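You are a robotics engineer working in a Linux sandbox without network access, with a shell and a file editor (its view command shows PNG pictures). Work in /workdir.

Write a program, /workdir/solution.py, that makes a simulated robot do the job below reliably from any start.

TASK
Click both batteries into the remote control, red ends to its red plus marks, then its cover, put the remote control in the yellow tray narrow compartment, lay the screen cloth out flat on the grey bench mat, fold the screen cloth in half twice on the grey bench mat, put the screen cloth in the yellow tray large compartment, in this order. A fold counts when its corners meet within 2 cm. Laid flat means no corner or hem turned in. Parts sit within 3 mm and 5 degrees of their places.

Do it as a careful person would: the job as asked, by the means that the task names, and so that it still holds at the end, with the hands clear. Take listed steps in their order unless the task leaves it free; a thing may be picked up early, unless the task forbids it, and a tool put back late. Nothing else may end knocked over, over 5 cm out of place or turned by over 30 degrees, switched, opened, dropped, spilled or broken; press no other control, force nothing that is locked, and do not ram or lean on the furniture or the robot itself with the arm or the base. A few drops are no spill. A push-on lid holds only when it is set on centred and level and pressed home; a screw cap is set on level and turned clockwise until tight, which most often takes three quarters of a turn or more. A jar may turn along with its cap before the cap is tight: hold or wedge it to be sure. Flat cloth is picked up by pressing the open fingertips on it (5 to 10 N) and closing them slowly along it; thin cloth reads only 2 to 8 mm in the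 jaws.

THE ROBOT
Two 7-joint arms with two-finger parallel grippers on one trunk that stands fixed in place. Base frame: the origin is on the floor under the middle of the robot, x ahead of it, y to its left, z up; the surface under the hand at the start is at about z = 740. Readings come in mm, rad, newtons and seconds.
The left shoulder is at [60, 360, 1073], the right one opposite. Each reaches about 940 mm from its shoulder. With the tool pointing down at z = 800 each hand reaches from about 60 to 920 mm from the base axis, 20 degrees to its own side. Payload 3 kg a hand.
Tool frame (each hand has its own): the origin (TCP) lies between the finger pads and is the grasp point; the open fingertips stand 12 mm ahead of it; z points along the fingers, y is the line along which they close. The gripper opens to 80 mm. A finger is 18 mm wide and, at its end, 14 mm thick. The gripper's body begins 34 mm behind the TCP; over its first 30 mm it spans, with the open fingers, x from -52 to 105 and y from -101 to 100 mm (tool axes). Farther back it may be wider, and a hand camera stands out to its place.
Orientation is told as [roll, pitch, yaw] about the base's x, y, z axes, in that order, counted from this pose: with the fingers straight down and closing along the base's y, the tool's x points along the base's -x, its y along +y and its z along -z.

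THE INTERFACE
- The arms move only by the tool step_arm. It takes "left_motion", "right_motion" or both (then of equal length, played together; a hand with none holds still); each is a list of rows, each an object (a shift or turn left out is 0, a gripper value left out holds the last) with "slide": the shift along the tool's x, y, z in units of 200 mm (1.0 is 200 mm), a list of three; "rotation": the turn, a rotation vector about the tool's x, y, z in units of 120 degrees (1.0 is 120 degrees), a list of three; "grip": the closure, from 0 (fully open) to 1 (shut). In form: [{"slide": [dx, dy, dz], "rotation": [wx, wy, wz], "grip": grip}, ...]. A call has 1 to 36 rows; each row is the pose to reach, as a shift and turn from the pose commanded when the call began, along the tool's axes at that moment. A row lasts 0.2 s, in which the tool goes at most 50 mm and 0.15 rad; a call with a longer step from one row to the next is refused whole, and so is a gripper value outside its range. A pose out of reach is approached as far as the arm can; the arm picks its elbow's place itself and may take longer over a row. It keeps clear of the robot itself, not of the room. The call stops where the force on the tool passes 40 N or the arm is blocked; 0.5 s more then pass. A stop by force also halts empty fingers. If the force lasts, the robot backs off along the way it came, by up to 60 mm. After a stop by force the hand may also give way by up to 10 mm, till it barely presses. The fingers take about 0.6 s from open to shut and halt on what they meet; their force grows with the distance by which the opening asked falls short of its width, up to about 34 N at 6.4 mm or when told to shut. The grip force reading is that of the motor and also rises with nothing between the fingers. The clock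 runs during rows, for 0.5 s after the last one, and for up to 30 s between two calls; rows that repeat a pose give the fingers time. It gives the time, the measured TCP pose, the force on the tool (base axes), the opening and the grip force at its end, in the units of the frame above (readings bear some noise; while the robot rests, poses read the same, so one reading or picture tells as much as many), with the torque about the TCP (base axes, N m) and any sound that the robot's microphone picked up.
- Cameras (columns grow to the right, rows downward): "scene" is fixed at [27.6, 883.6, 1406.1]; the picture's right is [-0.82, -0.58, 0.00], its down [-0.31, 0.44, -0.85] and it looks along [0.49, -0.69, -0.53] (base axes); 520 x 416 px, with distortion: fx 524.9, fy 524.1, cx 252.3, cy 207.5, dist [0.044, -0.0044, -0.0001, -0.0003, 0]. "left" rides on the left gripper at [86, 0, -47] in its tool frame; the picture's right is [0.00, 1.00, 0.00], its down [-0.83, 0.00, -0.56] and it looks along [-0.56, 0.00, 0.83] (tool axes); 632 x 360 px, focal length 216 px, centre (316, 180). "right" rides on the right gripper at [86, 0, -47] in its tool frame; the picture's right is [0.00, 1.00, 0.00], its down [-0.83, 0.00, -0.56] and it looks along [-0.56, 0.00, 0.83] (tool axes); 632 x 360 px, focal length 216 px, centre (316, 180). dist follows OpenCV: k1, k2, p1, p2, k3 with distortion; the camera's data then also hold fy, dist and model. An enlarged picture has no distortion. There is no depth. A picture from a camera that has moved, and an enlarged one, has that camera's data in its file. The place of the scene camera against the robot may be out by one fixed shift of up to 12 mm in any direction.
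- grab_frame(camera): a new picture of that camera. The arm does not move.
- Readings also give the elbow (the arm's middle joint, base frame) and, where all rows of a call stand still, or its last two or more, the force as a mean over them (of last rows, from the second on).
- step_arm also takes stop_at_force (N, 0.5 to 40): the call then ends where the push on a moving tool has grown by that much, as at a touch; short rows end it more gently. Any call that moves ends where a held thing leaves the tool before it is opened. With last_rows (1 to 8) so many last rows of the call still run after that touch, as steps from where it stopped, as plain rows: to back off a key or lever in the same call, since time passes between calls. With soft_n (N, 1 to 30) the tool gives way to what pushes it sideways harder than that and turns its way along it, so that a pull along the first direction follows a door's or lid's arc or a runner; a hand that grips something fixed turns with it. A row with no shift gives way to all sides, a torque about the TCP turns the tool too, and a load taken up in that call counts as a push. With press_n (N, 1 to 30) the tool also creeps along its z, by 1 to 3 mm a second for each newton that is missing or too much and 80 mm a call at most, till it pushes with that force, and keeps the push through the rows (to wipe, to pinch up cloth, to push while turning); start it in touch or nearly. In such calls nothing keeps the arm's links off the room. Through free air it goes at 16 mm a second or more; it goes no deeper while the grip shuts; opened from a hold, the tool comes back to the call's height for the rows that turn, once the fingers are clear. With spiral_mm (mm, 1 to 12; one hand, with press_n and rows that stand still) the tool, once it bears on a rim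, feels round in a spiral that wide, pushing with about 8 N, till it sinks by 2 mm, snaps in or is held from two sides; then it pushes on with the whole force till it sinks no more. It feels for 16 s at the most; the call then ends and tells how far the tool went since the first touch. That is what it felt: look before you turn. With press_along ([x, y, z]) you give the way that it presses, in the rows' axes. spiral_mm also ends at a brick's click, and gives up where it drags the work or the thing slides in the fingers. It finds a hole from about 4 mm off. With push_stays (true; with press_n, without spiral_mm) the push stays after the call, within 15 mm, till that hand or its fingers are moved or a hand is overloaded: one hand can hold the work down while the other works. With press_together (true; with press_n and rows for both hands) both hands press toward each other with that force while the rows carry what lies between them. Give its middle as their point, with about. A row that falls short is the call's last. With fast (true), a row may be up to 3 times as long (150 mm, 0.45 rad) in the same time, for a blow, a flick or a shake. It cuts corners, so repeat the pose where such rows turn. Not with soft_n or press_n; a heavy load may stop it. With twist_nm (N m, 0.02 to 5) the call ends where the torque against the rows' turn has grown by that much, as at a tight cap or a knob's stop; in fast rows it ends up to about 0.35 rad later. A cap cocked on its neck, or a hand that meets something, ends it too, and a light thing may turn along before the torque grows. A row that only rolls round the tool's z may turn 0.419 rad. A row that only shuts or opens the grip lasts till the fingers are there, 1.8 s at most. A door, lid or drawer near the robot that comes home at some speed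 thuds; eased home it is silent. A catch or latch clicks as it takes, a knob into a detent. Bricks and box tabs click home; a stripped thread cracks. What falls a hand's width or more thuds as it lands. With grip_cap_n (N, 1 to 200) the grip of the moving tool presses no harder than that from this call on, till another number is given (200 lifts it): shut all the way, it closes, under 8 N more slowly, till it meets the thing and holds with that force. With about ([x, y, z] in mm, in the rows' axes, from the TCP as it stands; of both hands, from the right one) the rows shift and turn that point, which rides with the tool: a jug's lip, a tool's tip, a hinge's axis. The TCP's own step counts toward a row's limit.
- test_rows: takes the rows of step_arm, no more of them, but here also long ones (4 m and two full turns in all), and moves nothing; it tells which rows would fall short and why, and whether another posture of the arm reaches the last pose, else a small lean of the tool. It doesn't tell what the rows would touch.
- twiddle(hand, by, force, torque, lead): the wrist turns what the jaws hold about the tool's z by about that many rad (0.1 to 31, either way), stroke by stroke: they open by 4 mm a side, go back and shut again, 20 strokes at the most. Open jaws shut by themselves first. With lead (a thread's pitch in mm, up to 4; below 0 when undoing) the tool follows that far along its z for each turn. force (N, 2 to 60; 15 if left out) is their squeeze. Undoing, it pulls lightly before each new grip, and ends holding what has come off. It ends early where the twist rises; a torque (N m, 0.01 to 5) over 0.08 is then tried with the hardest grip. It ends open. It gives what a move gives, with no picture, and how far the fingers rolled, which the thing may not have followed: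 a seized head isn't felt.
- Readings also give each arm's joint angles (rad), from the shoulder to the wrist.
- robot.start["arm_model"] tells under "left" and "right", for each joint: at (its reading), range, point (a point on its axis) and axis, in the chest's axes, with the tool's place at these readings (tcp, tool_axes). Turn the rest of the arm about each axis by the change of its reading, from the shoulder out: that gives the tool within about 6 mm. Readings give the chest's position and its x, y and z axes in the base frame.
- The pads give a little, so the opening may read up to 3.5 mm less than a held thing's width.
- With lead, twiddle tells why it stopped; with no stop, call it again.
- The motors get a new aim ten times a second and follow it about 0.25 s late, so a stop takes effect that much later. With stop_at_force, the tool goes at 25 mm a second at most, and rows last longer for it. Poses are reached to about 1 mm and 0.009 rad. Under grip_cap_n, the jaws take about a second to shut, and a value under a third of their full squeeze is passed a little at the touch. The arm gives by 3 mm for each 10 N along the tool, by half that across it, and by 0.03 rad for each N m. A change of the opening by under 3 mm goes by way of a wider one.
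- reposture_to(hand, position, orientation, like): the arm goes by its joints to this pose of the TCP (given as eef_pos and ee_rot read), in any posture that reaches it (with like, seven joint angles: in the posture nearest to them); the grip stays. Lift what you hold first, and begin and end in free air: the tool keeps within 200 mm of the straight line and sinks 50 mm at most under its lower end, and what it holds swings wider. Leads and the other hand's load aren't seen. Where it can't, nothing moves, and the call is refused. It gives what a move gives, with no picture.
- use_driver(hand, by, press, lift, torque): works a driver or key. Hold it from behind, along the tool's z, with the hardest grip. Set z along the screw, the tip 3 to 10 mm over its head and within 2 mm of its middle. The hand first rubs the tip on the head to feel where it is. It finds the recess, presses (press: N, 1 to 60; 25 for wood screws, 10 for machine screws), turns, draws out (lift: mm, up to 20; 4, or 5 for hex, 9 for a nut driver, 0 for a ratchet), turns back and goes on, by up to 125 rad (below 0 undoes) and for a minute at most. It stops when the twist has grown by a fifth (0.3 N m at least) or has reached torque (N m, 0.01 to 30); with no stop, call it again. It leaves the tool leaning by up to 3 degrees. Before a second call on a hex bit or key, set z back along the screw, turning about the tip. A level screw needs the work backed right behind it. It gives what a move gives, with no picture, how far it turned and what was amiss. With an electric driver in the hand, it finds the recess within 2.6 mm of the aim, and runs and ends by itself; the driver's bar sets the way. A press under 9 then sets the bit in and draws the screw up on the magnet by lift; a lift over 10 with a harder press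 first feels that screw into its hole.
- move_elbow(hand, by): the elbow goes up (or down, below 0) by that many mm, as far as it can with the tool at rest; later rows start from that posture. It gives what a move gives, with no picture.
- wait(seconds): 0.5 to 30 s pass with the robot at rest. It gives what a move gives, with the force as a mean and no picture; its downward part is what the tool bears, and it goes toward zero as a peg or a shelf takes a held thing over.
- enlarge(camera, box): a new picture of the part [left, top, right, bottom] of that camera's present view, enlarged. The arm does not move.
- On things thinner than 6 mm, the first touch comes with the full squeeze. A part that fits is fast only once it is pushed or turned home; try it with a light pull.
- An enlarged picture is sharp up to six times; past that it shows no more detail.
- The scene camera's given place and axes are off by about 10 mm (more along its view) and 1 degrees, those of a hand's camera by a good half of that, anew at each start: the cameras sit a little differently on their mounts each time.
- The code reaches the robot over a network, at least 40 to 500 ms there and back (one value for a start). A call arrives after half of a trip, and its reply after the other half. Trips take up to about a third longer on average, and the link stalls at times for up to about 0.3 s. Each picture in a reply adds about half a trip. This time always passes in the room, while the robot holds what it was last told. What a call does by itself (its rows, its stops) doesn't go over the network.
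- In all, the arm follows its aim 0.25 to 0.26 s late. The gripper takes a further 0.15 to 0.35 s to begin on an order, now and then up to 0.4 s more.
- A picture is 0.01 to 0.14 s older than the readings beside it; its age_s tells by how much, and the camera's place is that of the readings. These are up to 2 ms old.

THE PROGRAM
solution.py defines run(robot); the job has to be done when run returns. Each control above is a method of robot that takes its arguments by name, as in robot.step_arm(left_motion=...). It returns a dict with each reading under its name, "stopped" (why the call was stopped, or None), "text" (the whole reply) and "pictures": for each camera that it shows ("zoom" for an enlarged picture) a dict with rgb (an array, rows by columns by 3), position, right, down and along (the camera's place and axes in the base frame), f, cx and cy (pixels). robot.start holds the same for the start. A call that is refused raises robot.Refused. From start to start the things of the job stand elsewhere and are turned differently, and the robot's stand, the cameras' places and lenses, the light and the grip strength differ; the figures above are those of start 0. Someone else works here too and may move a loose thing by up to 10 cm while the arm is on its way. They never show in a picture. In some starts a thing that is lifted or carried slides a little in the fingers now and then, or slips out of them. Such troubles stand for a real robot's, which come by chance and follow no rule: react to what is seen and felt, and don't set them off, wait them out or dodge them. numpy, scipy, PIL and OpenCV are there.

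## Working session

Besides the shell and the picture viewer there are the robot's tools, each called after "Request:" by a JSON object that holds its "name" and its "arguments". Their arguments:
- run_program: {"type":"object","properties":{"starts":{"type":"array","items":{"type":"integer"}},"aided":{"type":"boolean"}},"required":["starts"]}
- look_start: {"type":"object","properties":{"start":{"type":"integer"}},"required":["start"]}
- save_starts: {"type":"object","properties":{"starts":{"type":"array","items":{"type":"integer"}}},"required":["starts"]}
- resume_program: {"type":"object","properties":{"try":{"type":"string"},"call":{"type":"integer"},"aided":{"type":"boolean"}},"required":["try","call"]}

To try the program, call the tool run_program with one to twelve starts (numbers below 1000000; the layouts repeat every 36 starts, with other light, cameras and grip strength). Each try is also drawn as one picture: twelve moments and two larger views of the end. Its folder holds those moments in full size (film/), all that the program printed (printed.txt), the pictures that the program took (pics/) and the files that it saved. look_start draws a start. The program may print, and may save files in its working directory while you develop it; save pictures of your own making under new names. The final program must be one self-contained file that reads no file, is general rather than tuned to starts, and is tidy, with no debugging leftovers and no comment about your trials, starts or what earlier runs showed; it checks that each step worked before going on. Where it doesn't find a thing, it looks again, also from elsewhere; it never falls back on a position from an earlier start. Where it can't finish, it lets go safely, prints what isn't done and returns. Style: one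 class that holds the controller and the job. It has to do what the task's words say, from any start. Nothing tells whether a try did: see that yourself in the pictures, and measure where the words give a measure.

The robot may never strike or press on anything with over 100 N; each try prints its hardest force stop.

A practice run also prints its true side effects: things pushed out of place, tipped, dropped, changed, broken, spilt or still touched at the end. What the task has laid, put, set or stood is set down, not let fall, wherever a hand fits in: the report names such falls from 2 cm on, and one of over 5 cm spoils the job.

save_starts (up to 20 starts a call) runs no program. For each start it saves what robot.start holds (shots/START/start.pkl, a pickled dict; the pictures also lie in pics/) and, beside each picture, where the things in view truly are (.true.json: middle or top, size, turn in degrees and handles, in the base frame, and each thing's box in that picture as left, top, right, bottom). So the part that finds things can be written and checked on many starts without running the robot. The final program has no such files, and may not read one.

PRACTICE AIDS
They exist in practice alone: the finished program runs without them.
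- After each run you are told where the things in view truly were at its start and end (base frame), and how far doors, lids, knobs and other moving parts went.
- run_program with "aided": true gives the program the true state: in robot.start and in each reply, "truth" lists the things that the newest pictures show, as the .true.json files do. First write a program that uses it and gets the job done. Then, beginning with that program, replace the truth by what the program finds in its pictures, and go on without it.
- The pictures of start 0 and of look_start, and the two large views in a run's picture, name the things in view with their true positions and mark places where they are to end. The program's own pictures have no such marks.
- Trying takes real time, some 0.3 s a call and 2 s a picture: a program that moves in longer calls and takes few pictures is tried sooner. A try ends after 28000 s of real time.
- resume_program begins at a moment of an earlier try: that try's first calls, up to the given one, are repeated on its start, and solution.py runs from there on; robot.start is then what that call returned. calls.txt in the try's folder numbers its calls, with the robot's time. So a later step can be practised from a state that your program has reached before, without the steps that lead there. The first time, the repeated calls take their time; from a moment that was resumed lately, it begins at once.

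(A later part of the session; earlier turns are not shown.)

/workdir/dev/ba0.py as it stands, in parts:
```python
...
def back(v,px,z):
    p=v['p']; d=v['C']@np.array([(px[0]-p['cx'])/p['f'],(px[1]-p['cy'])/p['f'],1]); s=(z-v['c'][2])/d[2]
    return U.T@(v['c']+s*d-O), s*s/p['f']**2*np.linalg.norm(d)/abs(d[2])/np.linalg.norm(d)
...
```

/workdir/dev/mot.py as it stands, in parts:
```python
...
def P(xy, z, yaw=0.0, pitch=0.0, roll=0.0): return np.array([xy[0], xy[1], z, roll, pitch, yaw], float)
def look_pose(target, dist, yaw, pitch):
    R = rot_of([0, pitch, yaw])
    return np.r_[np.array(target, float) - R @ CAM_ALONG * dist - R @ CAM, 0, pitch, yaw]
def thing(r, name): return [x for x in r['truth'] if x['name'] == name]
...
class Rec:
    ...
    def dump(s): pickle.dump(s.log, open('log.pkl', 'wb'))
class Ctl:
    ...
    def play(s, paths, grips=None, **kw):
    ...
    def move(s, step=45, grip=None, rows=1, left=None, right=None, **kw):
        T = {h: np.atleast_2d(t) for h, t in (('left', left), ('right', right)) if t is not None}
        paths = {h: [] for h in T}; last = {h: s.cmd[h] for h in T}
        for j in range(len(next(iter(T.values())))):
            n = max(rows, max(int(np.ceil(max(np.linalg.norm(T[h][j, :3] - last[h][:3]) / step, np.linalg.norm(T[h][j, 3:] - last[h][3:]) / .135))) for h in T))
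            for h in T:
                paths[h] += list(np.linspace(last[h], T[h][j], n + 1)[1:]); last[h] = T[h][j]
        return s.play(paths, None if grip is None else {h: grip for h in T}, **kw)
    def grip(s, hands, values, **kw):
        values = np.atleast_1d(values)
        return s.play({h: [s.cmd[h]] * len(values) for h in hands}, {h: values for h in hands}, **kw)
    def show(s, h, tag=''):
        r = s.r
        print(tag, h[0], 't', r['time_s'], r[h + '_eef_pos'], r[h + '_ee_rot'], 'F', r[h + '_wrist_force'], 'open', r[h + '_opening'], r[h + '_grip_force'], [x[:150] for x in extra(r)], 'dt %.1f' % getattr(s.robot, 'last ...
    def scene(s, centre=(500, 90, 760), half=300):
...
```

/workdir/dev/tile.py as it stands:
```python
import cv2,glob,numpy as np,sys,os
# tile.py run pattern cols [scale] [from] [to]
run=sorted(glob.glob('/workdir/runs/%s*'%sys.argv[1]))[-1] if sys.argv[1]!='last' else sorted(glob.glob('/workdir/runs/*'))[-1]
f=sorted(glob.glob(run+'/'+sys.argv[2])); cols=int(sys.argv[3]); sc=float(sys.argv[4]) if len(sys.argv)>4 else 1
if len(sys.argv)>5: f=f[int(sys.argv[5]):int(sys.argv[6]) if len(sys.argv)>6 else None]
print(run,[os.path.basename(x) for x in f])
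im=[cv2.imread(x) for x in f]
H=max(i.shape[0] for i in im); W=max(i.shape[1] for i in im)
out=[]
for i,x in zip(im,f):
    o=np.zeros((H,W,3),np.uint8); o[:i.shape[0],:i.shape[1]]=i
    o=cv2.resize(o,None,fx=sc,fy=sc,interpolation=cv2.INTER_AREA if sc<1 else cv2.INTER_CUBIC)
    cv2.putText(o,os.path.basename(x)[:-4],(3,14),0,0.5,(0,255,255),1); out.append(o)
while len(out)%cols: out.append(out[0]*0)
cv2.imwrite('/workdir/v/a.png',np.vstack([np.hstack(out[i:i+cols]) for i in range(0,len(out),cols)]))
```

View /workdir/v/a.png

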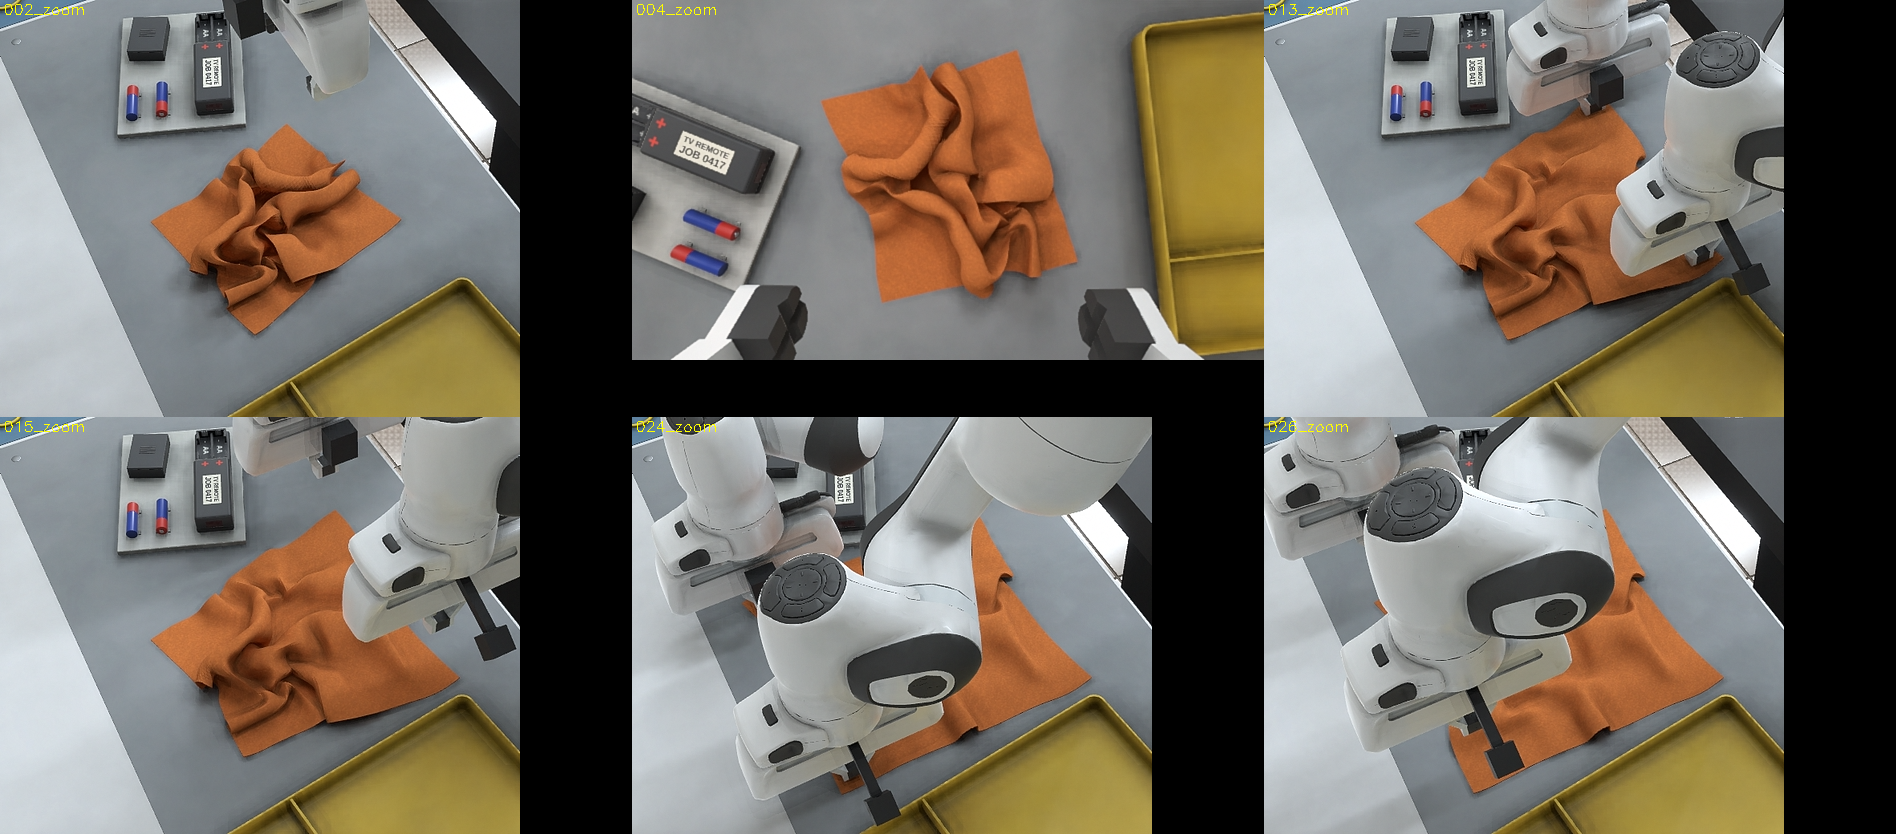

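```bash
cd /workdir
cat > dev/lay.py <<'E'
import json, numpy as np
def layout(s):
    th={}
    for c in ['scene','left','right']:
        for t in json.load(open(f'/workdir/shots/{s}/pics/000_{c}.true.json'))['things']: th.setdefault(t['name'],t)
    if 'yellow tray' not in th:
        n=th['yellow tray narrow compartment']; a=np.radians(n['yaw'])
        th['yellow tray']=dict(centre=list(np.array(n['top'])-109*np.array([-np.sin(a),np.cos(a),0])),yaw=n['yaw'],size=[215,310,25])
    return th
def rect(c,size,yaw):
    a=np.radians(yaw); R=np.array([[np.cos(a),-np.sin(a)],[np.sin(a),np.cos(a)]])
    return np.array(c[:2])+(np.array([[1,1],[-1,1],[-1,-1],[1,-1]])*np.array(size[:2])/2)@R.T
def best(th,size=330,use=('yellow tray','remote board')):
    m=th['grey bench mat']; M=rect(m['top'],m['size'],0)
    X,Y=np.meshgrid(np.arange(380,640,4.),np.arange(-200,320,4.)); C=np.dstack([X,Y]).reshape(-1,2); out=(-1e9,)
    for yaw in range(-24,25,2):
        S=rect([0,0],[size,size],yaw)
        cl=np.minimum((C+S.min(0)-M.min(0)).min(1),(M.max(0)-C-S.max(0)).min(1))
        for n in use:
            t=th[n]; T=rect(t['centre'],t['size'],t['yaw']); sep=[]
            for a in (yaw,yaw+90,t['yaw'],t['yaw']+90):
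                u=np.array([np.cos(np.radians(a)),np.sin(np.radians(a))])
                sep+= [C@u+(S@u).min()-(T@u).max(),(T@u).min()-C@u-(S@u).max()]
            cl=np.minimum(cl,np.max(sep,0))
        i=cl.argmax()
        if cl[i]>out[0]: out=(round(cl[i]),C[i].tolist(),yaw)
    return out
if __name__=='__main__':
    for s in range(36):
        th=layout(s); K=np.array(th['screen cloth']['own_corners']); d=K[1]-K[0]+K[2]-K[3]
        print(s,best(th),'cloth yaw',round(np.degrees(np.arctan2(d[1],d[0]))),th['screen cloth']['centre'][:2], 'board',th['remote board']['centre'][:2])
E
python3 dev/lay.py | paste - - | column -t -s$'\t'
```

```text
bash: column: command not found
```

```bash
cd /workdir && python3 dev/lay.py
```

```text
0 (4, [532.0, 76.0], 0) cloth yaw 4 [505.0, 73.0] board [385.0, -219.0]
1 (-1, [452.0, 104.0], 8) cloth yaw 21 [427.0, 127.0] board [421.0, -172.0]
2 (-43, [436.0, 88.0], 4) cloth yaw 24 [517.0, 98.0] board [442.0, -139.0]
3 (29, [452.0, 96.0], 0) cloth yaw 13 [527.0, 87.0] board [478.0, -188.0]
4 (-22, [416.0, 104.0], 4) cloth yaw 18 [520.0, 115.0] board [524.0, -117.0]
5 (-32, [504.0, 112.0], -22) cloth yaw 16 [438.0, 112.0] board [485.0, -155.0]
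6 (55, [480.0, 64.0], 0) cloth yaw -2 [483.0, 176.0] board [438.0, -265.0]
7 (-18, [456.0, 136.0], 0) cloth yaw 10 [534.0, 93.0] board [559.0, -143.0]
8 (5, [468.0, 68.0], 12) cloth yaw 13 [472.0, 66.0] board [481.0, -233.0]
9 (-25, [564.0, 100.0], 0) cloth yaw -3 [531.0, 130.0] board [386.0, -141.0]
10 (-3, [536.0, 92.0], -2) cloth yaw -7 [558.0, 126.0] board [459.0, -173.0]
11 (39, [492.0, 100.0], -2) cloth yaw -1 [495.0, 66.0] board [368.0, -184.0]
12 (-39, [548.0, 156.0], 8) cloth yaw 11 [434.0, 109.0] board [441.0, -112.0]
13 (1, [492.0, 144.0], 6) cloth yaw 17 [511.0, 128.0] board [509.0, -151.0]
14 (-12, [556.0, 68.0], 8) cloth yaw 17 [472.0, 54.0] board [448.0, -221.0]
15 (-28, [528.0, 12.0], 2) cloth yaw 21 [456.0, 35.0] board [444.0, -206.0]
16 (59, [480.0, 32.0], 0) cloth yaw -6 [537.0, 122.0] board [411.0, -299.0]
17 (37, [484.0, 128.0], 4) cloth yaw 14 [520.0, 158.0] board [512.0, -165.0]
18 (-43, [552.0, 148.0], -6) cloth yaw 9 [608.0, 92.0] board [535.0, -94.0]
19 (25, [500.0, 56.0], 2) cloth yaw 22 [456.0, 85.0] board [500.0, -243.0]
20 (-16, [456.0, 124.0], 16) cloth yaw 12 [447.0, 41.0] board [431.0, -146.0]
21 (15, [436.0, 92.0], 0) cloth yaw 18 [434.0, 139.0] board [359.0, -204.0]
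22 (-27, [564.0, 248.0], 0) cloth yaw 5 [487.0, 172.0] board [497.0, 2.0]
23 (-13, [436.0, 56.0], -10) cloth yaw 8 [464.0, -16.0] board [463.0, -214.0]
24 (37, [480.0, 84.0], 8) cloth yaw 8 [471.0, 96.0] board [464.0, -215.0]
25 (40, [480.0, 100.0], 6) cloth yaw 20 [503.0, 58.0] board [453.0, -232.0]
26 (6, [532.0, 32.0], 0) cloth yaw -3 [517.0, 19.0] board [413.0, -233.0]
27 (59, [480.0, 4.0], 0) cloth yaw 3 [538.0, 107.0] board [384.0, -308.0]
28 (-21, [400.0, 216.0], 0) cloth yaw -4 [514.0, 204.0] board [483.0, -18.0]
29 (-9, [448.0, 72.0], -2) cloth yaw 12 [529.0, 158.0] board [394.0, -213.0]
30 (2, [508.0, 76.0], -10) cloth yaw 20 [530.0, 100.0] board [516.0, -211.0]
31 (40, [484.0, -52.0], -2) cloth yaw 2 [531.0, -23.0] board [411.0, -385.0]
32 (7, [488.0, 128.0], 6) cloth yaw 19 [544.0, 92.0] board [498.0, -167.0]
33 (-70, [608.0, 128.0], 0) cloth yaw 9 [521.0, 71.0] board [458.0, -89.0]
34 (-15, [508.0, 112.0], -14) cloth yaw 12 [485.0, 124.0] board [440.0, -145.0]
35 (59, [480.0, 60.0], 0) cloth yaw 11 [539.0, 72.0] board [445.0, -267.0]
```

```bash
cd /workdir
cat > dev/e2.py <<'E'
def run(robot):
    robot = Rec(robot); c = Ctl(robot); B = ('left', 'right')
    yaw = {'left': -np.pi / 2, 'right': np.pi / 2}
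    def top():
        c.move(left=look_pose([480, 60, 750], 420, 0, .595), right=P([480, -330], 900, 0)); r = robot.enlarge(camera='left', box=[126, 72, 506, 288])
        c.cloth = thing(r, 'screen cloth')[0]; print({k: v for k, v in c.cloth.items() if k not in ('name', 'corners')})
    def drag(iL, iR, tL, tR):
        K = np.array(c.cloth['own_corners'])[:, :2]; mid = K.mean(0)
        a = {h: K[i] + 28 * (mid - K[i]) / np.linalg.norm(mid - K[i]) for h, i in (('left', iL), ('right', iR))}
        c.move(left=P(a['left'], 830, yaw['left']), right=P(a['right'], 830, yaw['right']), grip=1)
        c.move(left=P(a['left'], 757, yaw['left']), right=P(a['right'], 757, yaw['right']), rows=3)
        c.move(left=c.cmd['left'], right=c.cmd['right'], rows=3, press_n=4)
        for h in B: c.show(h, 'touch')
        z = {h: c.cmd[h][2] for h in B}
        c.move(left=P(tL, z['left'], yaw['left']), right=P(tR, z['right'], yaw['right']), step=15, press_n=4)
        for h in B: c.show(h, 'drag')
        c.move(**{h: c.cmd[h] + [0, 0, 70, 0, 0, 0] for h in B})
        c.scene()
    m = np.array([480, 60]); e = 145
    c.scene()
    drag(3, 0, m + [-e, e], m + [-e, -e])
    drag(2, 1, m + [e, e], m + [e, -e])
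    top(); e = 150
    drag(3, 1, m + [-e, e], m + [e, -e])
    drag(2, 0, m + [e, e], m + [-e, -e])
    top()
    robot.dump()
E
cat dev/mot.py dev/e2.py > solution.py
```

```text
(no output)
```

Request:
{"name": "run_program", "arguments": {"starts": [35], "aided": true}}

```text
start 35: the program ran to its end; ended at 42 s after 30 calls; force stops 0; side effects: none; picture: runs/010_start35/film.png
truly, at the start (base frame, mm): remote control middle [456.0, -308.0, 761.0], turned -165.0 degrees; battery middle [381.0, -260.0, 755.0], turned -165.0 degrees; battery middle [372.0, -225.0, 755.0], turned 15.0 degrees; battery cover middle [483.0, -216.0, 757.0], turned -171.0 degrees; yellow tray narrow compartment top [591.0, 453.0, 744.0], turned -87.0 degrees; screen cloth middle [539.0, 72.0, 753.0], its own corners [[446.0, -55.0, 741.0], [652.0, -11.0, 741.0], [627.0, 186.0, 744.0], [413.0, 145.0, 742.0]], 43% lying open; grey bench mat top [480.0, 111.0, 740.0], turned 0.0 degrees; yellow tray large compartment top [438.0, 446.0, 744.0], turned -87.0 degrees; remote board middle [445.0, -267.0, 745.0], turned 105.0 degrees; red loom middle [570.0, -436.0, 743.0]; red plug middle [547.0, -518.0, 745.0], turned -85.0 degrees; yellow loom middle [670.0, -436.0, 743.0]; red plug middle [593.0, -518.0, 745.0], turned -95.0 degrees; yellow plug middle [647.0, -518.0, 745.0], turned -76.0 degrees; yellow plug middle [693.0, -518.0, 745.0], turned -109.0 degrees
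truly, at the end (base frame, mm): remote control middle [456.0, -308.0, 761.0], turned -165.0 degrees; battery middle [381.0, -260.0, 755.0], turned -165.0 degrees; battery middle [372.0, -225.0, 755.0], turned 15.0 degrees; battery cover middle [483.0, -216.0, 757.0], turned -171.0 degrees; yellow tray narrow compartment top [591.0, 453.0, 744.0], turned -87.0 degrees; screen cloth middle [487.0, 67.0, 742.0], its own corners [[321.0, -98.0, 741.0], [631.0, -92.0, 741.0], [647.0, 226.0, 742.0], [329.0, 212.0, 742.0]], 97% lying open; grey bench mat top [480.0, 111.0, 740.0], turned 0.0 degrees; yellow tray large compartment top [438.0, 446.0, 744.0], turned -87.0 degrees; remote board middle [445.0, -267.0, 745.0], turned 105.0 degrees; red loom middle [570.0, -436.0, 743.0]; red plug middle [547.0, -518.0, 745.0], turned -85.0 degrees; red plug middle [593.0, -518.0, 745.0], turned -95.0 degrees; yellow loom middle [670.0, -436.0, 743.0]; yellow plug middle [647.0, -518.0, 745.0], turned -76.0 degrees; yellow plug middle [693.0, -518.0, 745.0], turned -109.0 degrees
.6, 754.1] [0.005, -0.003, -1.569] F [2.1, -1.9, 5.8] open 0.2 30.7 [] dt 10.3
drag r t 8.3 [336.0, -84.4, 754.3] [-0.002, -0.001, 1.569] F [1.4, 1.0, 3.8] open 0.0 30.6 [] dt 10.3
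  cloth {'centre': [473.0, 74.0, 744.0], 'top_z': 773.0, 'own_corners': [[319.0, -103.0, 741.0], [635.0, -34.0, 741.0], [632.0, 192.0, 743.0], [314.0, 218.0, 742.0]], 'lies_open': 0.88}
touch l t 14.8 [608.4, 175.3, 754.0] [-0.005, 0.004, -1.573] F [0.0, -1.6, 1.8] open 0.2 31.1 [] dt 4.6
touch r t 14.8 [612.0, -19.2, 754.1] [-0.002, 0.0, 1.577] F [-1.3, -1.5, 5.5] open 0.0 30.8 [] dt 4.6
drag l t 16.4 [624.9, 203.8, 753.9] [-0.005, 0.002, -1.573] F [-1.8, -3.1, 4.5] open 0.2 30.7 [] dt 7.9
drag r t 16.4 [624.7, -83.4, 754.1] [0.0, -0.005, 1.565] F [-0.4, 2.7, 4.3] open 0.0 31.2 [] dt 7.9
  cloth {'centre': [488.0, 66.0, 741.0], 'top_z': 745.0, 'own_corners': [[323.0, -99.0, 741.0], [644.0, -96.0, 741.0], [645.0, 222.0, 743.0], [324.0, 216.0, 742.0]], 'lies_open': 1.0}
{'centre': [488.0, 66.0, 741.0], 'top_z': 745.0, 'own_corners': [[323.0, -99.0, 741.0], [644.0, -96.0, 741.0], [645.0, 222.0, 743.0], [324.0, 216.0, 742.0]], 'lies_open': 1.0}
touch l t 29.1 [343.9, 196.2, 754.2] [0.007, 0.0, -1.571] F [0.7, -0.2, 2.4] open 0.2 31.0 [] dt 4.8
touch r t 29.1 [622.8, -78.6, 753.8] [0.005, 0.0, 1.569] F [-0.6, -0.6, 4.7] open 0.0 30.7 [] dt 4.8
drag l t 30.1 [330.1, 209.3, 754.2] [0.004, -0.007, -1.571] F [1.9, -1.0, 3.3] open 0.2 30.9 [] dt 4.2
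drag r t 30.1 [629.4, -88.4, 753.9] [-0.003, 0.0, 1.578] F [-1.6, 2.8, 4.0] open 0.0 31.3 [] dt 4.2
  cloth {'centre': [491.0, 60.0, 741.0], 'top_z': 747.0, 'own_corners': [[331.0, -93.0, 741.0], [649.0, -105.0, 741.0], [636.0, 211.0, 744.0], [327.0, 212.0, 742.0]], 'lies_open': 0.95}
touch l t 36.1 [616.3, 191.1, 754.1] [0.002, 0.005, -1.564] F [-1.6, 1.0, 4.0] open 0.2 31.9 [] dt 3.2
touch r t 36.1 [351.2, -74.1, 754.0] [0.0, 0.002, 1.572] F [-1.1, -1.3, 2.8] open 0.0 31.3 [] dt 3.2
drag l t 37.1 [629.4, 207.9, 754.2] [0.002, -0.003, -1.576] F [-1.7, -2.7, 3.9] open 0.2 31.0 [] dt 4.1
drag r t 37.1 [329.9, -89.4, 754.2] [-0.002, -0.002, 1.574] F [2.4, 1.4, 3.1] open 0.0 30.9 [] dt 4.1
  cloth {'centre': [487.0, 67.0, 742.0], 'top_z': 754.0, 'own_corners': [[321.0, -98.0, 741.0], [631.0, -92.0, 741.0], [647.0, 226.0, 742.0], [329.0, 212.0, 742.0]], 'lies_open': 0.97}
{'centre': [487.0, 67.0, 742.0], 'top_z': 754.0, 'own_corners': [[321.0, -98.0, 741.0], [631.0, -92.0, 741.0], [647.0, 226.0, 742.0], [329.0, 212.0, 742.0]], 'lies_open': 0.97}
```

```bash
cd /workdir; tail -3 $(ls -d runs/* | tail -1)/calls.txt; python3 dev/tile.py last 'pics/*zoom.png' 3 0.8 2
```

```text
28 39.0 s enlarge
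29 42.3 s step_arm
30 42.4 s enlarge
/workdir/runs/010_start35 ['017_zoom.png', '019_zoom.png', '026_zoom.png', '034_zoom.png', '036_zoom.png']
```

View /workdir/v/a.png

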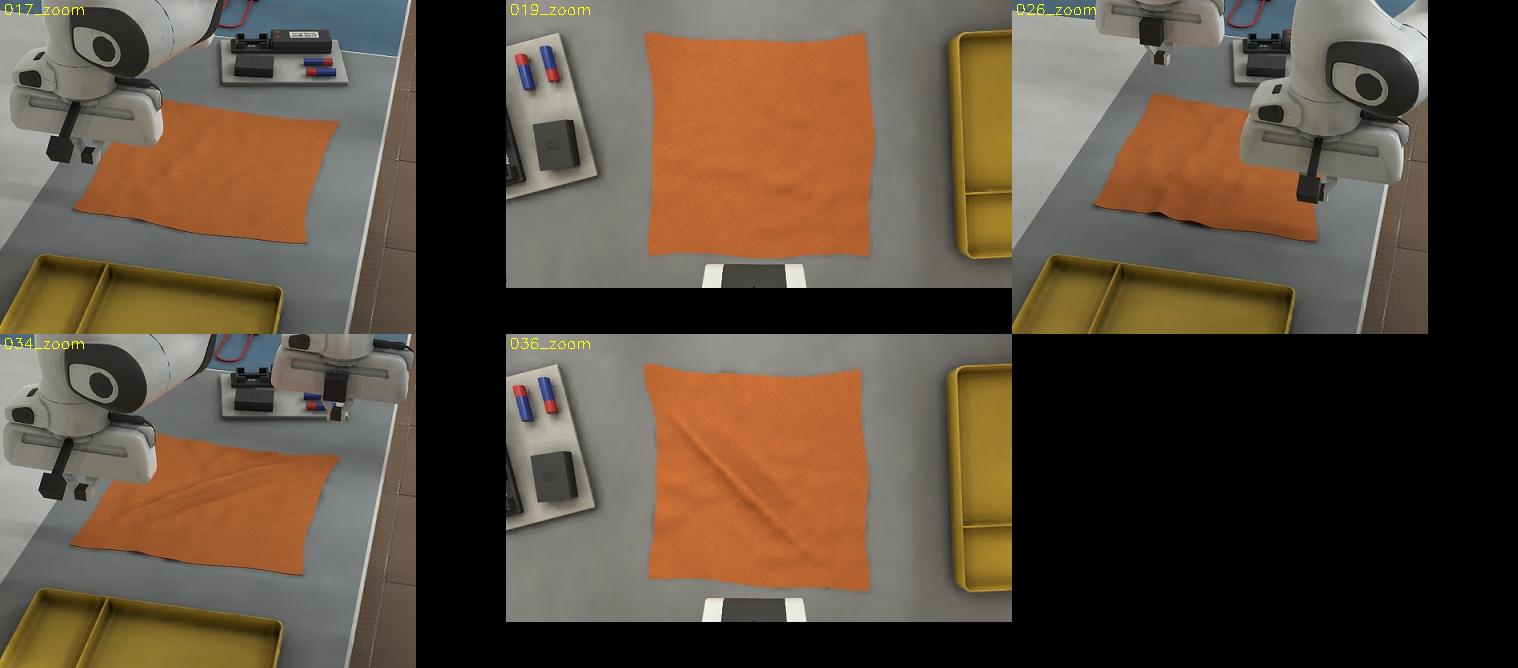

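```bash
cd /workdir && sed -n 14,17p runs/010*/calls.txt
cat > dev/e3.py <<'E'
def run(robot):
    robot = Rec(robot); c = Ctl(robot); B = ('left', 'right')
    yaw = {'left': -np.pi / 2, 'right': np.pi / 2}
    def top():
        c.move(left=look_pose([480, 60, 750], 420, 0, .595), right=P([480, -330], 900, 0)); r = robot.enlarge(camera='left', box=[126, 72, 506, 288])
        c.cloth = thing(r, 'screen cloth')[0]; print({k: v for k, v in c.cloth.items() if k not in ('name', 'corners')})
    def eye(h='left'): robot.enlarge(camera=h, box=[196, 215, 436, 350])
    K = np.array([[323.0, -99.0], [644.0, -96.0], [645.0, 222.0], [324.0, 216.0]])
    W = 36.0
    g0 = 1 - W / 80
    a = {'left': K[2] + [-5 - W / 2, -16], 'right': K[1] + [-5 - W / 2, 16]}
    c.move(**{h: P(a[h], 830, yaw[h]) for h in B}, grip=g0)
    c.move(**{h: P(a[h], 757, yaw[h]) for h in B}, rows=3)
    c.move(**{h: c.cmd[h] for h in B}, rows=3, press_n=6)
    for h in B: c.show(h, 'touch')
    eye()
    n = 8
    c.play({h: [c.cmd[h] + [-W / 2 * min(1, (i + 1) / n), 0, 0, 0, 0, 0] for i in range(n + 2)] for h in B}, {h: [g0 + (1 - g0) * min(1, (i + 1) / n) for i in range(n + 2)] for h in B}, press_n=6)
    for h in B: c.show(h, 'pinch')
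    eye()
    s = {h: c.cmd[h].copy() for h in B}
    c.move(**{h: c.cmd[h] + [-5, 0, 25, 0, 0, 0] for h in B}, rows=2)
    for h in B: c.show(h, 'lift')
    eye()
    e = {'left': K[3] + [10, -14], 'right': K[0] + [10, 14]}
    def arc(h, t):
        xy = s[h][:2] + (e[h] - s[h][:2]) * t
        return P(xy, 766 + 75 * np.sin(np.pi * t) ** .8, yaw[h])
    c.play({h: [arc(h, t) for t in np.linspace(.07, .55, 7)] for h in B}); c.scene()
    c.play({h: [arc(h, t) for t in np.linspace(.62, 1, 7)] for h in B}); eye()
    for h in B: c.show(h, 'down')
    c.grip(B, [.55, .55]); eye()
    c.move(**{h: c.cmd[h] + [0, 0, 60, 0, 0, 0] for h in B}, rows=3); c.scene()
    top()
    robot.dump()
E
cat dev/mot.py dev/e3.py > solution.py
```

```text
14 18.4 s enlarge
15 22.4 s step_arm
16 22.6 s enlarge
17 26.6 s step_arm
```

Request:
{"name": "resume_program", "arguments": {"try": "010_start35", "call": 15, "aided": true}}

```text
start 35: the program ran to its end; ended at 44 s after 19 calls; force stops 0; side effects: none; picture: runs/011_start35/film.png
truly, at the start (base frame, mm): remote control middle [456.0, -308.0, 761.0], turned -165.0 degrees; battery middle [381.0, -260.0, 755.0], turned -165.0 degrees; battery middle [372.0, -225.0, 755.0], turned 15.0 degrees; battery cover middle [483.0, -216.0, 757.0], turned -171.0 degrees; yellow tray narrow compartment top [591.0, 453.0, 744.0], turned -87.0 degrees; screen cloth middle [539.0, 72.0, 753.0], its own corners [[446.0, -55.0, 741.0], [652.0, -11.0, 741.0], [627.0, 186.0, 744.0], [413.0, 145.0, 742.0]], 43% lying open; grey bench mat top [480.0, 111.0, 740.0], turned 0.0 degrees; yellow tray large compartment top [438.0, 446.0, 744.0], turned -87.0 degrees; remote board middle [445.0, -267.0, 745.0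], turned 105.0 degrees; red loom middle [570.0, -436.0, 743.0]; red plug middle [547.0, -518.0, 745.0], turned -85.0 degrees; yellow loom middle [670.0, -436.0, 743.0]; red plug middle [593.0, -518.0, 745.0], turned -95.0 degrees; yellow plug middle [647.0, -518.0, 745.0], turned -76.0 degrees; yellow plug middle [693.0, -518.0, 745.0], turned -109.0 degrees
truly, at the end (base frame, mm): remote control middle [456.0, -308.0, 761.0], turned -165.0 degrees; battery middle [381.0, -260.0, 755.0], turned -165.0 degrees; battery middle [372.0, -225.0, 755.0], turned 15.0 degrees; battery cover middle [483.0, -216.0, 757.0], turned -171.0 degrees; yellow tray narrow compartment top [591.0, 453.0, 744.0], turned -87.0 degrees; screen cloth middle [385.0, 60.0, 743.0], its own corners [[323.0, -103.0, 741.0], [308.0, -85.0, 768.0], [307.0, 214.0, 756.0], [331.0, 210.0, 742.0]], 53% lying open; grey bench mat top [480.0, 111.0, 740.0], turned 0.0 degrees; yellow tray large compartment top [438.0, 446.0, 744.0], turned -87.0 degrees; remote board middle [445.0, -267.0, 745.0], turned 105.0 degrees; red loom middle [570.0, -436.0, 743.0]; red plug middle [547.0, -518.0, 745.0], turned -85.0 degrees; red plug middle [593.0, -518.0, 745.0], turned -95.0 degrees; yellow loom middle [670.0, -436.0, 743.0]; yellow plug middle [647.0, -518.0, 745.0], turned -76.0 degrees; yellow plug middle [693.0, -518.0, 745.0], turned -109.0 degrees
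touch l t 28.8 [621.1, 203.8, 754.0] [0.002, -0.002, -1.571] F [-2.4, 0.9, 7.5] open 36.1 0.5 [] dt 3.1
touch r t 28.8 [620.6, -79.6, 753.8] [-0.002, 0.004, 1.569] F [0.4, -0.2, 3.9] open 35.9 0.0 [] dt 3.1
pinch l t 31.6 [604.4, 202.6, 754.0] [0.002, -0.002, -1.576] F [1.8, -2.0, 4.6] open 1.8 39.9 [] dt 10.2
pinch r t 31.6 [604.5, -79.2, 754.1] [0.0, 0.0, 1.569] F [3.1, 1.9, 6.0] open 2.8 8.9 [] dt 10.2
lift l t 32.8 [597.7, 203.7, 775.0] [-0.004, 0.0, -1.574] F [-0.7, 0.3, -0.8] open 1.8 40.0 [] dt 3.5
lift r t 32.8 [597.0, -79.0, 774.4] [0.005, 0.002, 1.569] F [0.1, 1.1, 0.7] open 2.7 8.1 [] dt 3.5
  cloth {'centre': [435.0, 60.0, 763.0], 'top_z': 835.0, 'own_corners': [[326.0, -103.0, 741.0], [462.0, -90.0, 809.0], [455.0, 216.0, 822.0], [331.0, 211.0, 742.0]], 'lies_open': 0.51}
down l t 37.3 [332.3, 201.0, 762.5] [-0.002, -0.002, -1.566] F [-1.3, -2.2, 1.3] open 1.8 40.0 [] dt 1.3
down r t 37.3 [330.1, -84.5, 762.5] [0.004, 0.002, 1.569] F [1.0, 1.5, 0.8] open 2.8 8.1 [] dt 1.3
  cloth {'centre': [385.0, 60.0, 743.0], 'top_z': 768.0, 'own_corners': [[323.0, -103.0, 741.0], [308.0, -85.0, 768.0], [307.0, 214.0, 756.0], [331.0, 210.0, 742.0]], 'lies_open': 0.53}
{'centre': [385.0, 60.0, 743.0], 'top_z': 768.0, 'own_corners': [[323.0, -103.0, 741.0], [308.0, -85.0, 768.0], [307.0, 214.0, 756.0], [331.0, 210.0, 742.0]], 'lies_open': 0.53}
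```

```bash
cd /workdir; tail -3 $(ls -d runs/* | tail -1)/calls.txt; python3 dev/tile.py last 'pics/*zoom.png' 3 0.8
```

```text
32 40.6 s enlarge
33 44.0 s step_arm
34 44.1 s enlarge
/workdir/runs/011_start35 ['024_zoom.png', '027_zoom.png', '029_zoom.png', '032_zoom.png', '034_zoom.png', '036_zoom.png', '039_zoom.png', '041_zoom.png']
```

View /workdir/v/a.png

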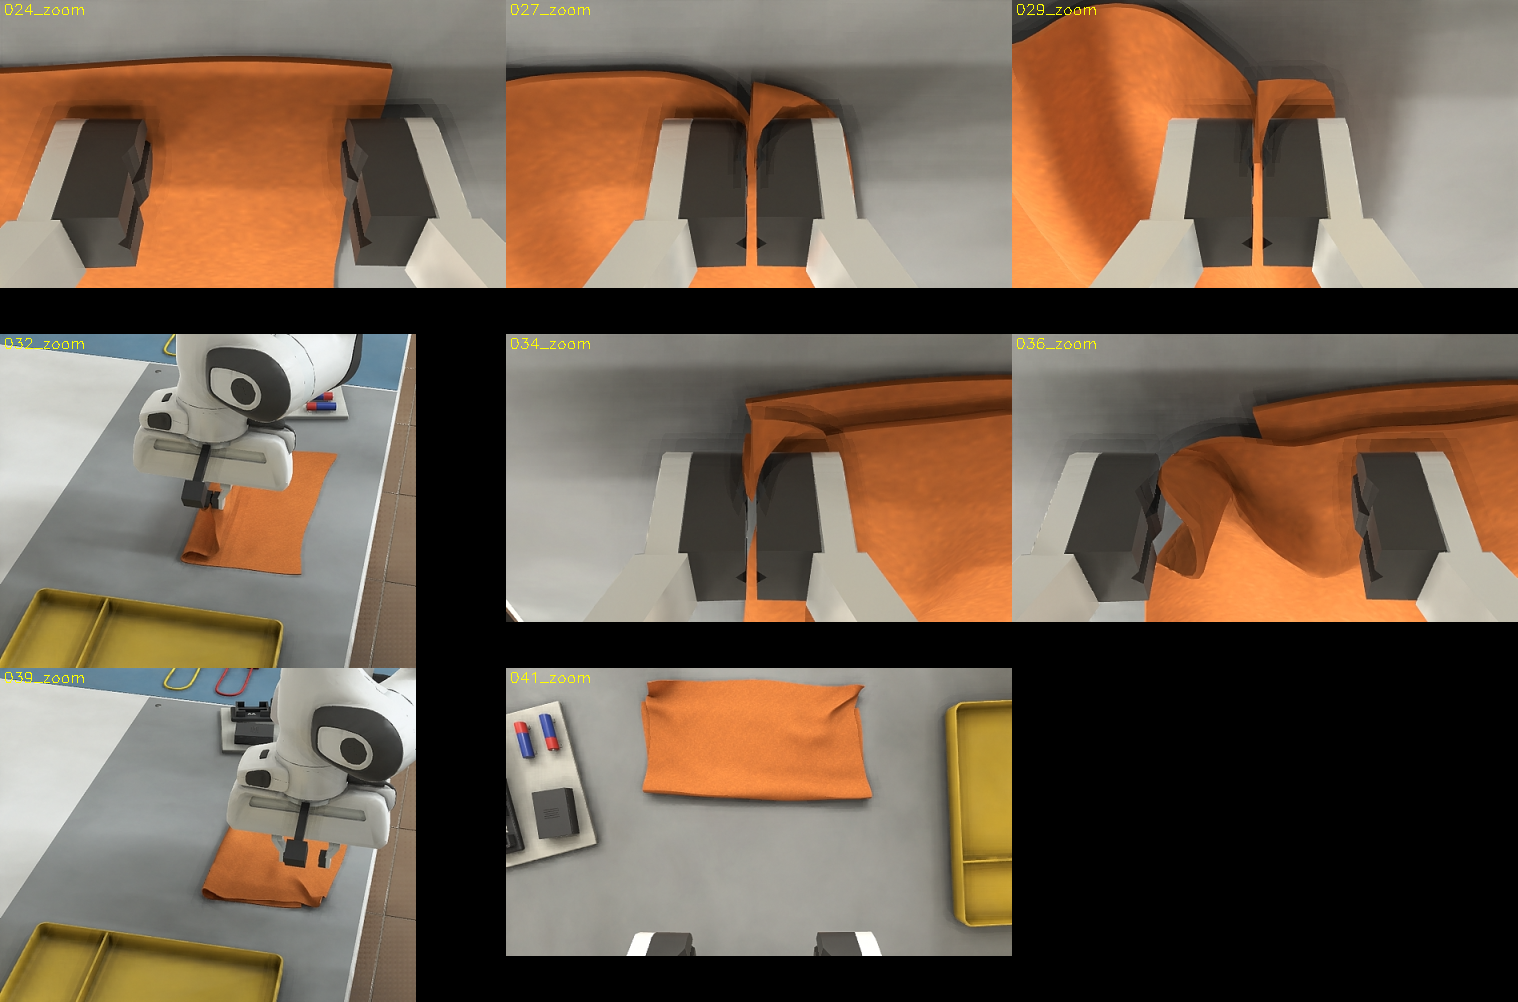

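```bash
cd /workdir && cat > dev/cl.py <<'E'
B = ('left', 'right')
class Cl(Ctl):
    def top(c, xy=(480, 60)):
        c.move(**{h: np.r_[c.cmd[h][:2], max(c.cmd[h][2], 850), c.cmd[h][3:]] for h in B})
        c.move(left=look_pose([*xy, 750], 330, 0, .595), right=P([480, -330], 900, 0)); r = c.robot.enlarge(camera='left', box=[116, 50, 516, 278])
        c.cloth = thing(r, 'screen cloth')[0]; print({k: v for k, v in c.cloth.items() if k not in ('name',)})
        return np.array(c.cloth['own_corners'])[:, :2]
    def eye(c, h='left'): c.robot.enlarge(camera=h, box=[176, 200, 456, 358])
    def pinch(c, at, yaw, inward, W, force=6, z=757, n=6):
        g0 = 1 - W / 80
        c.move(**{h: P(at[h], 830, yaw[h]) for h in at}, grip=g0)
        c.move(**{h: P(at[h], z, yaw[h]) for h in at}, rows=3)
        c.move(**{h: c.cmd[h] for h in at}, rows=3, press_n=force)
        for h in at: c.show(h, 'touch')
        d = np.r_[inward, 0, 0, 0, 0] * W / 2
        c.play({h: [c.cmd[h] + d * min(1, (i + 1) / n) for i in range(n + 2)] for h in at}, {h: [g0 + (1 - g0) * min(1, (i + 1) / n) for i in range(n + 2)] for h in at}, press_n=force)
        c.grip(list(at), 1)
        for h in at: c.show(h, 'pinch')
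    def arc(c, e, zend=764, H=70, n=14):
        s = {h: c.cmd[h].copy() for h in e}
        def f(h, t):
            u = (1 - np.cos(np.pi * t)) / 2 * .6 + .4 * t
            p = s[h].copy(); p[:2] += (e[h] - s[h][:2]) * u; p[2] += (zend - p[2]) * t + H * np.sin(np.pi * t); return p
        c.play({h: [f(h, t) for t in np.linspace(0, 1, n + 1)[1:]] for h in e})
        for h in e: c.show(h, 'down')
E
cat > dev/e3.py <<'E'
def run(robot):
    robot = Rec(robot); c = Cl(robot)
    yaw = {'left': -np.pi / 2, 'right': np.pi / 2}
    K = np.array([[323.0, -99.0], [644.0, -96.0], [645.0, 222.0], [324.0, 216.0]])
    W = 24.0
    c.pinch({'left': K[2] + [-7 - W / 2, -16], 'right': K[1] + [-7 - W / 2, 16]}, yaw, [-1, 0], W); c.eye()
    c.arc({'left': K[3] + [W + 10, -18], 'right': K[0] + [W + 10, 18]}); c.eye()
    c.grip(B, [0, 0]); c.eye()
    K = c.top((420, 60))
    a = (K[0] + K[1]) / 2; b = (K[2] + K[3]) / 2
    W = 36
    c.pinch({'right': a + [60, 10 + W / 2]}, {'right': 0}, [0, 1], W, z=760); c.eye('right')
    c.arc({'right': b + [60, -W - 12]}, 768); c.eye('right'); c.scene()
    c.grip(['right'], [0, 0]); c.eye('right')
    K = c.top((420, 100))
    robot.dump()
E
cat dev/mot.py dev/cl.py dev/e3.py > solution.py
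```

```text
(no output)
```

Request:
{"name": "resume_program", "arguments": {"try": "010_start35", "call": 15, "aided": true}}

```text
start 35: the program ran to its end; ended at 65 s after 28 calls; force stops 0; side effects: none; picture: runs/012_start35/film.png
truly, at the start (base frame, mm): remote control middle [456.0, -308.0, 761.0], turned -165.0 degrees; battery middle [381.0, -260.0, 755.0], turned -165.0 degrees; battery middle [372.0, -225.0, 755.0], turned 15.0 degrees; battery cover middle [483.0, -216.0, 757.0], turned -171.0 degrees; yellow tray narrow compartment top [591.0, 453.0, 744.0], turned -87.0 degrees; screen cloth middle [539.0, 72.0, 753.0], its own corners [[446.0, -55.0, 741.0], [652.0, -11.0, 741.0], [627.0, 186.0, 744.0], [413.0, 145.0, 742.0]], 43% lying open; grey bench mat top [480.0, 111.0, 740.0], turned 0.0 degrees; yellow tray large compartment top [438.0, 446.0, 744.0], turned -87.0 degrees; remote board middle [445.0, -267.0, 745.0], turned 105.0 degrees; red loom middle [570.0, -436.0, 743.0]; red plug middle [547.0, -518.0, 745.0], turned -85.0 degrees; yellow loom middle [670.0, -436.0, 743.0]; red plug middle [593.0, -518.0, 745.0], turned -95.0 degrees; yellow plug middle [647.0, -518.0, 745.0], turned -76.0 degrees; yellow plug middle [693.0, -518.0, 745.0], turned -109.0 degrees
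truly, at the end (base frame, mm): remote control middle [456.0, -308.0, 761.0], turned -165.0 degrees; battery middle [381.0, -260.0, 755.0], turned -165.0 degrees; battery middle [372.0, -225.0, 755.0], turned 15.0 degrees; battery cover middle [483.0, -216.0, 757.0], turned -171.0 degrees; yellow tray narrow compartment top [591.0, 453.0, 744.0], turned -87.0 degrees; screen cloth middle [490.0, 66.0, 742.0], its own corners [[344.0, -106.0, 741.0], [641.0, -95.0, 741.0], [643.0, 222.0, 744.0], [326.0, 215.0, 742.0]], 98% lying open; grey bench mat top [480.0, 111.0, 740.0], turned 0.0 degrees; yellow tray large compartment top [438.0, 446.0, 744.0], turned -87.0 degrees; remote board middle [445.0, -267.0, 745.0], turned 105.0 degrees; red loom middle [570.0, -436.0, 743.0]; red plug middle [547.0, -518.0, 745.0], turned -85.0 degrees; yellow loom middle [670.0, -436.0, 743.0]; red plug middle [593.0, -518.0, 745.0], turned -95.0 degrees; yellow plug middle [647.0, -518.0, 745.0], turned -76.0 degrees; yellow tray middle [482.0, 448.0, 752.0], turned -87.0 degrees
.004, 0.0, -1.567] F [-2.2, 1.2, 5.7] open 24.1 0.5 [] dt 2.7
touch r t 28.8 [624.8, -79.4, 753.7] [0.0, 0.006, 1.573] F [-2.6, -1.5, 7.8] open 23.9 0.4 [] dt 2.7
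pinch l t 31.8 [615.3, 203.5, 754.0] [0.007, -0.006, -1.567] F [2.3, -0.5, 6.0] open 0.0 4.5 [] dt 3.3
pinch r t 31.8 [613.9, -79.0, 754.0] [-0.003, 0.002, 1.567] F [2.1, 0.8, 5.4] open 0.2 6.6 [] dt 3.3
down l t 35.5 [355.4, 200.1, 762.2] [0.002, -0.005, -1.567] F [0.6, 0.4, 0.0] open 0.0 4.6 [] dt 5.2
down r t 35.5 [355.3, -81.3, 762.8] [0.001, 0.003, 1.569] F [-0.9, 0.5, 0.4] open 0.2 6.2 [] dt 5.2
{'centre': [488.0, 66.0, 741.0], 'corners': [[642.0, 222.0, 744.0], [326.0, 216.0, 742.0], [326.0, -100.0, 741.0], [641.0, -95.0, 741.0]], 'top_z': 750.0, 'own_corners': [[326.0, -100.0, 741.0], [641.0, -95.0, 741.0], [642.0, 222.0, 744.0], [326.0, 216.0, 742.0]], 'lies_open': 1.0}
REACH ['right hand out of reach, approached as far as the arm can: row 7 (row 7: the arm would meet the other arm; short by 17.0 mm and 0.0 rad)']
touch r t 49.4 [543.7, -69.1, 754.0] [0.0, 0.003, 0.001] F [0.3, -0.1, 3.6] open 35.9 0.7 [] dt 4.8
REACH ["right hand out of reach, approached as far as the arm can: row 4 (row 4: the arm would meet the robot's body; short by 1.0 mm and 0.0 rad)"]
pinch r t 57.3 [543.8, -57.5, 753.9] [-0.002, -0.004, 0.0] F [-0.5, -0.4, 5.4] open 2.6 3.9 [] dt 15.9
REACH ['right hand out of reach, approached as far as the arm can: row 1 (row 1: the arm would meet the other arm; short by 19.0 mm and 0.0 rad)']
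down r t 58.2 [543.8, -57.5, 753.9] [-0.002, -0.004, 0.0] F [-0.1, -1.1, 5.0] open 2.6 4.2 ['right hand out of reach, approached as far as the arm can: row 1 (row 1: the arm would meet the other arm; short by 19.0 mm and 0.0 rad)'] dt 3.9
  cloth {'centre': [490.0, 67.0, 743.0], 'top_z': 764.0, 'own_corners': [[346.0, -107.0, 741.0], [635.0, -94.0, 741.0], [643.0, 222.0, 744.0], [326.0, 215.0, 742.0]], 'lies_open': 0.96}
REACH ['right hand out of reach, approached as far as the arm can: row 1 (row 1: the arm would meet the other arm; short by 27.0 mm and 0.0 rad)']
REACH ['right hand out of reach, approached as far as the arm can: row 1 (row 1: the arm would meet the other arm; short by 27.0 mm and 0.0 rad)']
{'centre': [490.0, 66.0, 742.0], 'corners': [[643.0, 222.0, 744.0], [326.0, 215.0, 742.0], [344.0, -106.0, 741.0], [641.0, -95.0, 741.0]], 'top_z': 757.0, 'own_corners': [[344.0, -106.0, 741.0], [641.0, -95.0, 741.0], [643.0, 222.0, 744.0], [326.0, 215.0, 742.0]], 'lies_open': 0.98}
```

```bash
cd /workdir; grep -v '^touch\|^down' $(ls -d runs/* | tail -1)/printed.txt | head -3; python3 dev/tile.py last 'pics/*zoom.png' 3 0.8
```

```text
pinch l t 31.8 [615.3, 203.5, 754.0] [0.007, -0.006, -1.567] F [2.3, -0.5, 6.0] open 0.0 4.5 [] dt 3.3
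pinch r t 31.8 [613.9, -79.0, 754.0] [-0.003, 0.002, 1.567] F [2.1, 0.8, 5.4] open 0.2 6.6 [] dt 3.3
{'centre': [488.0, 66.0, 741.0], 'corners': [[642.0, 222.0, 744.0], [326.0, 216.0, 742.0], [326.0, -100.0, 741.0], [641.0, -95.0, 741.0]], 'top_z': 750.0, 'own_corners': [[326.0, -100.0, 741.0], [641.0, -95.0, 741.0], [642.0, 222.0, 744.0], [326.0, 216.0, 742.0]], 'lies_open': 1.0}
/workdir/runs/012_start35 ['028_zoom.png', '030_zoom.png', '033_zoom.png', '037_zoom.png', '045_zoom.png', '047_zoom.png', '049_zoom.png', '051_zoom.png', '055_zoom.png']
```

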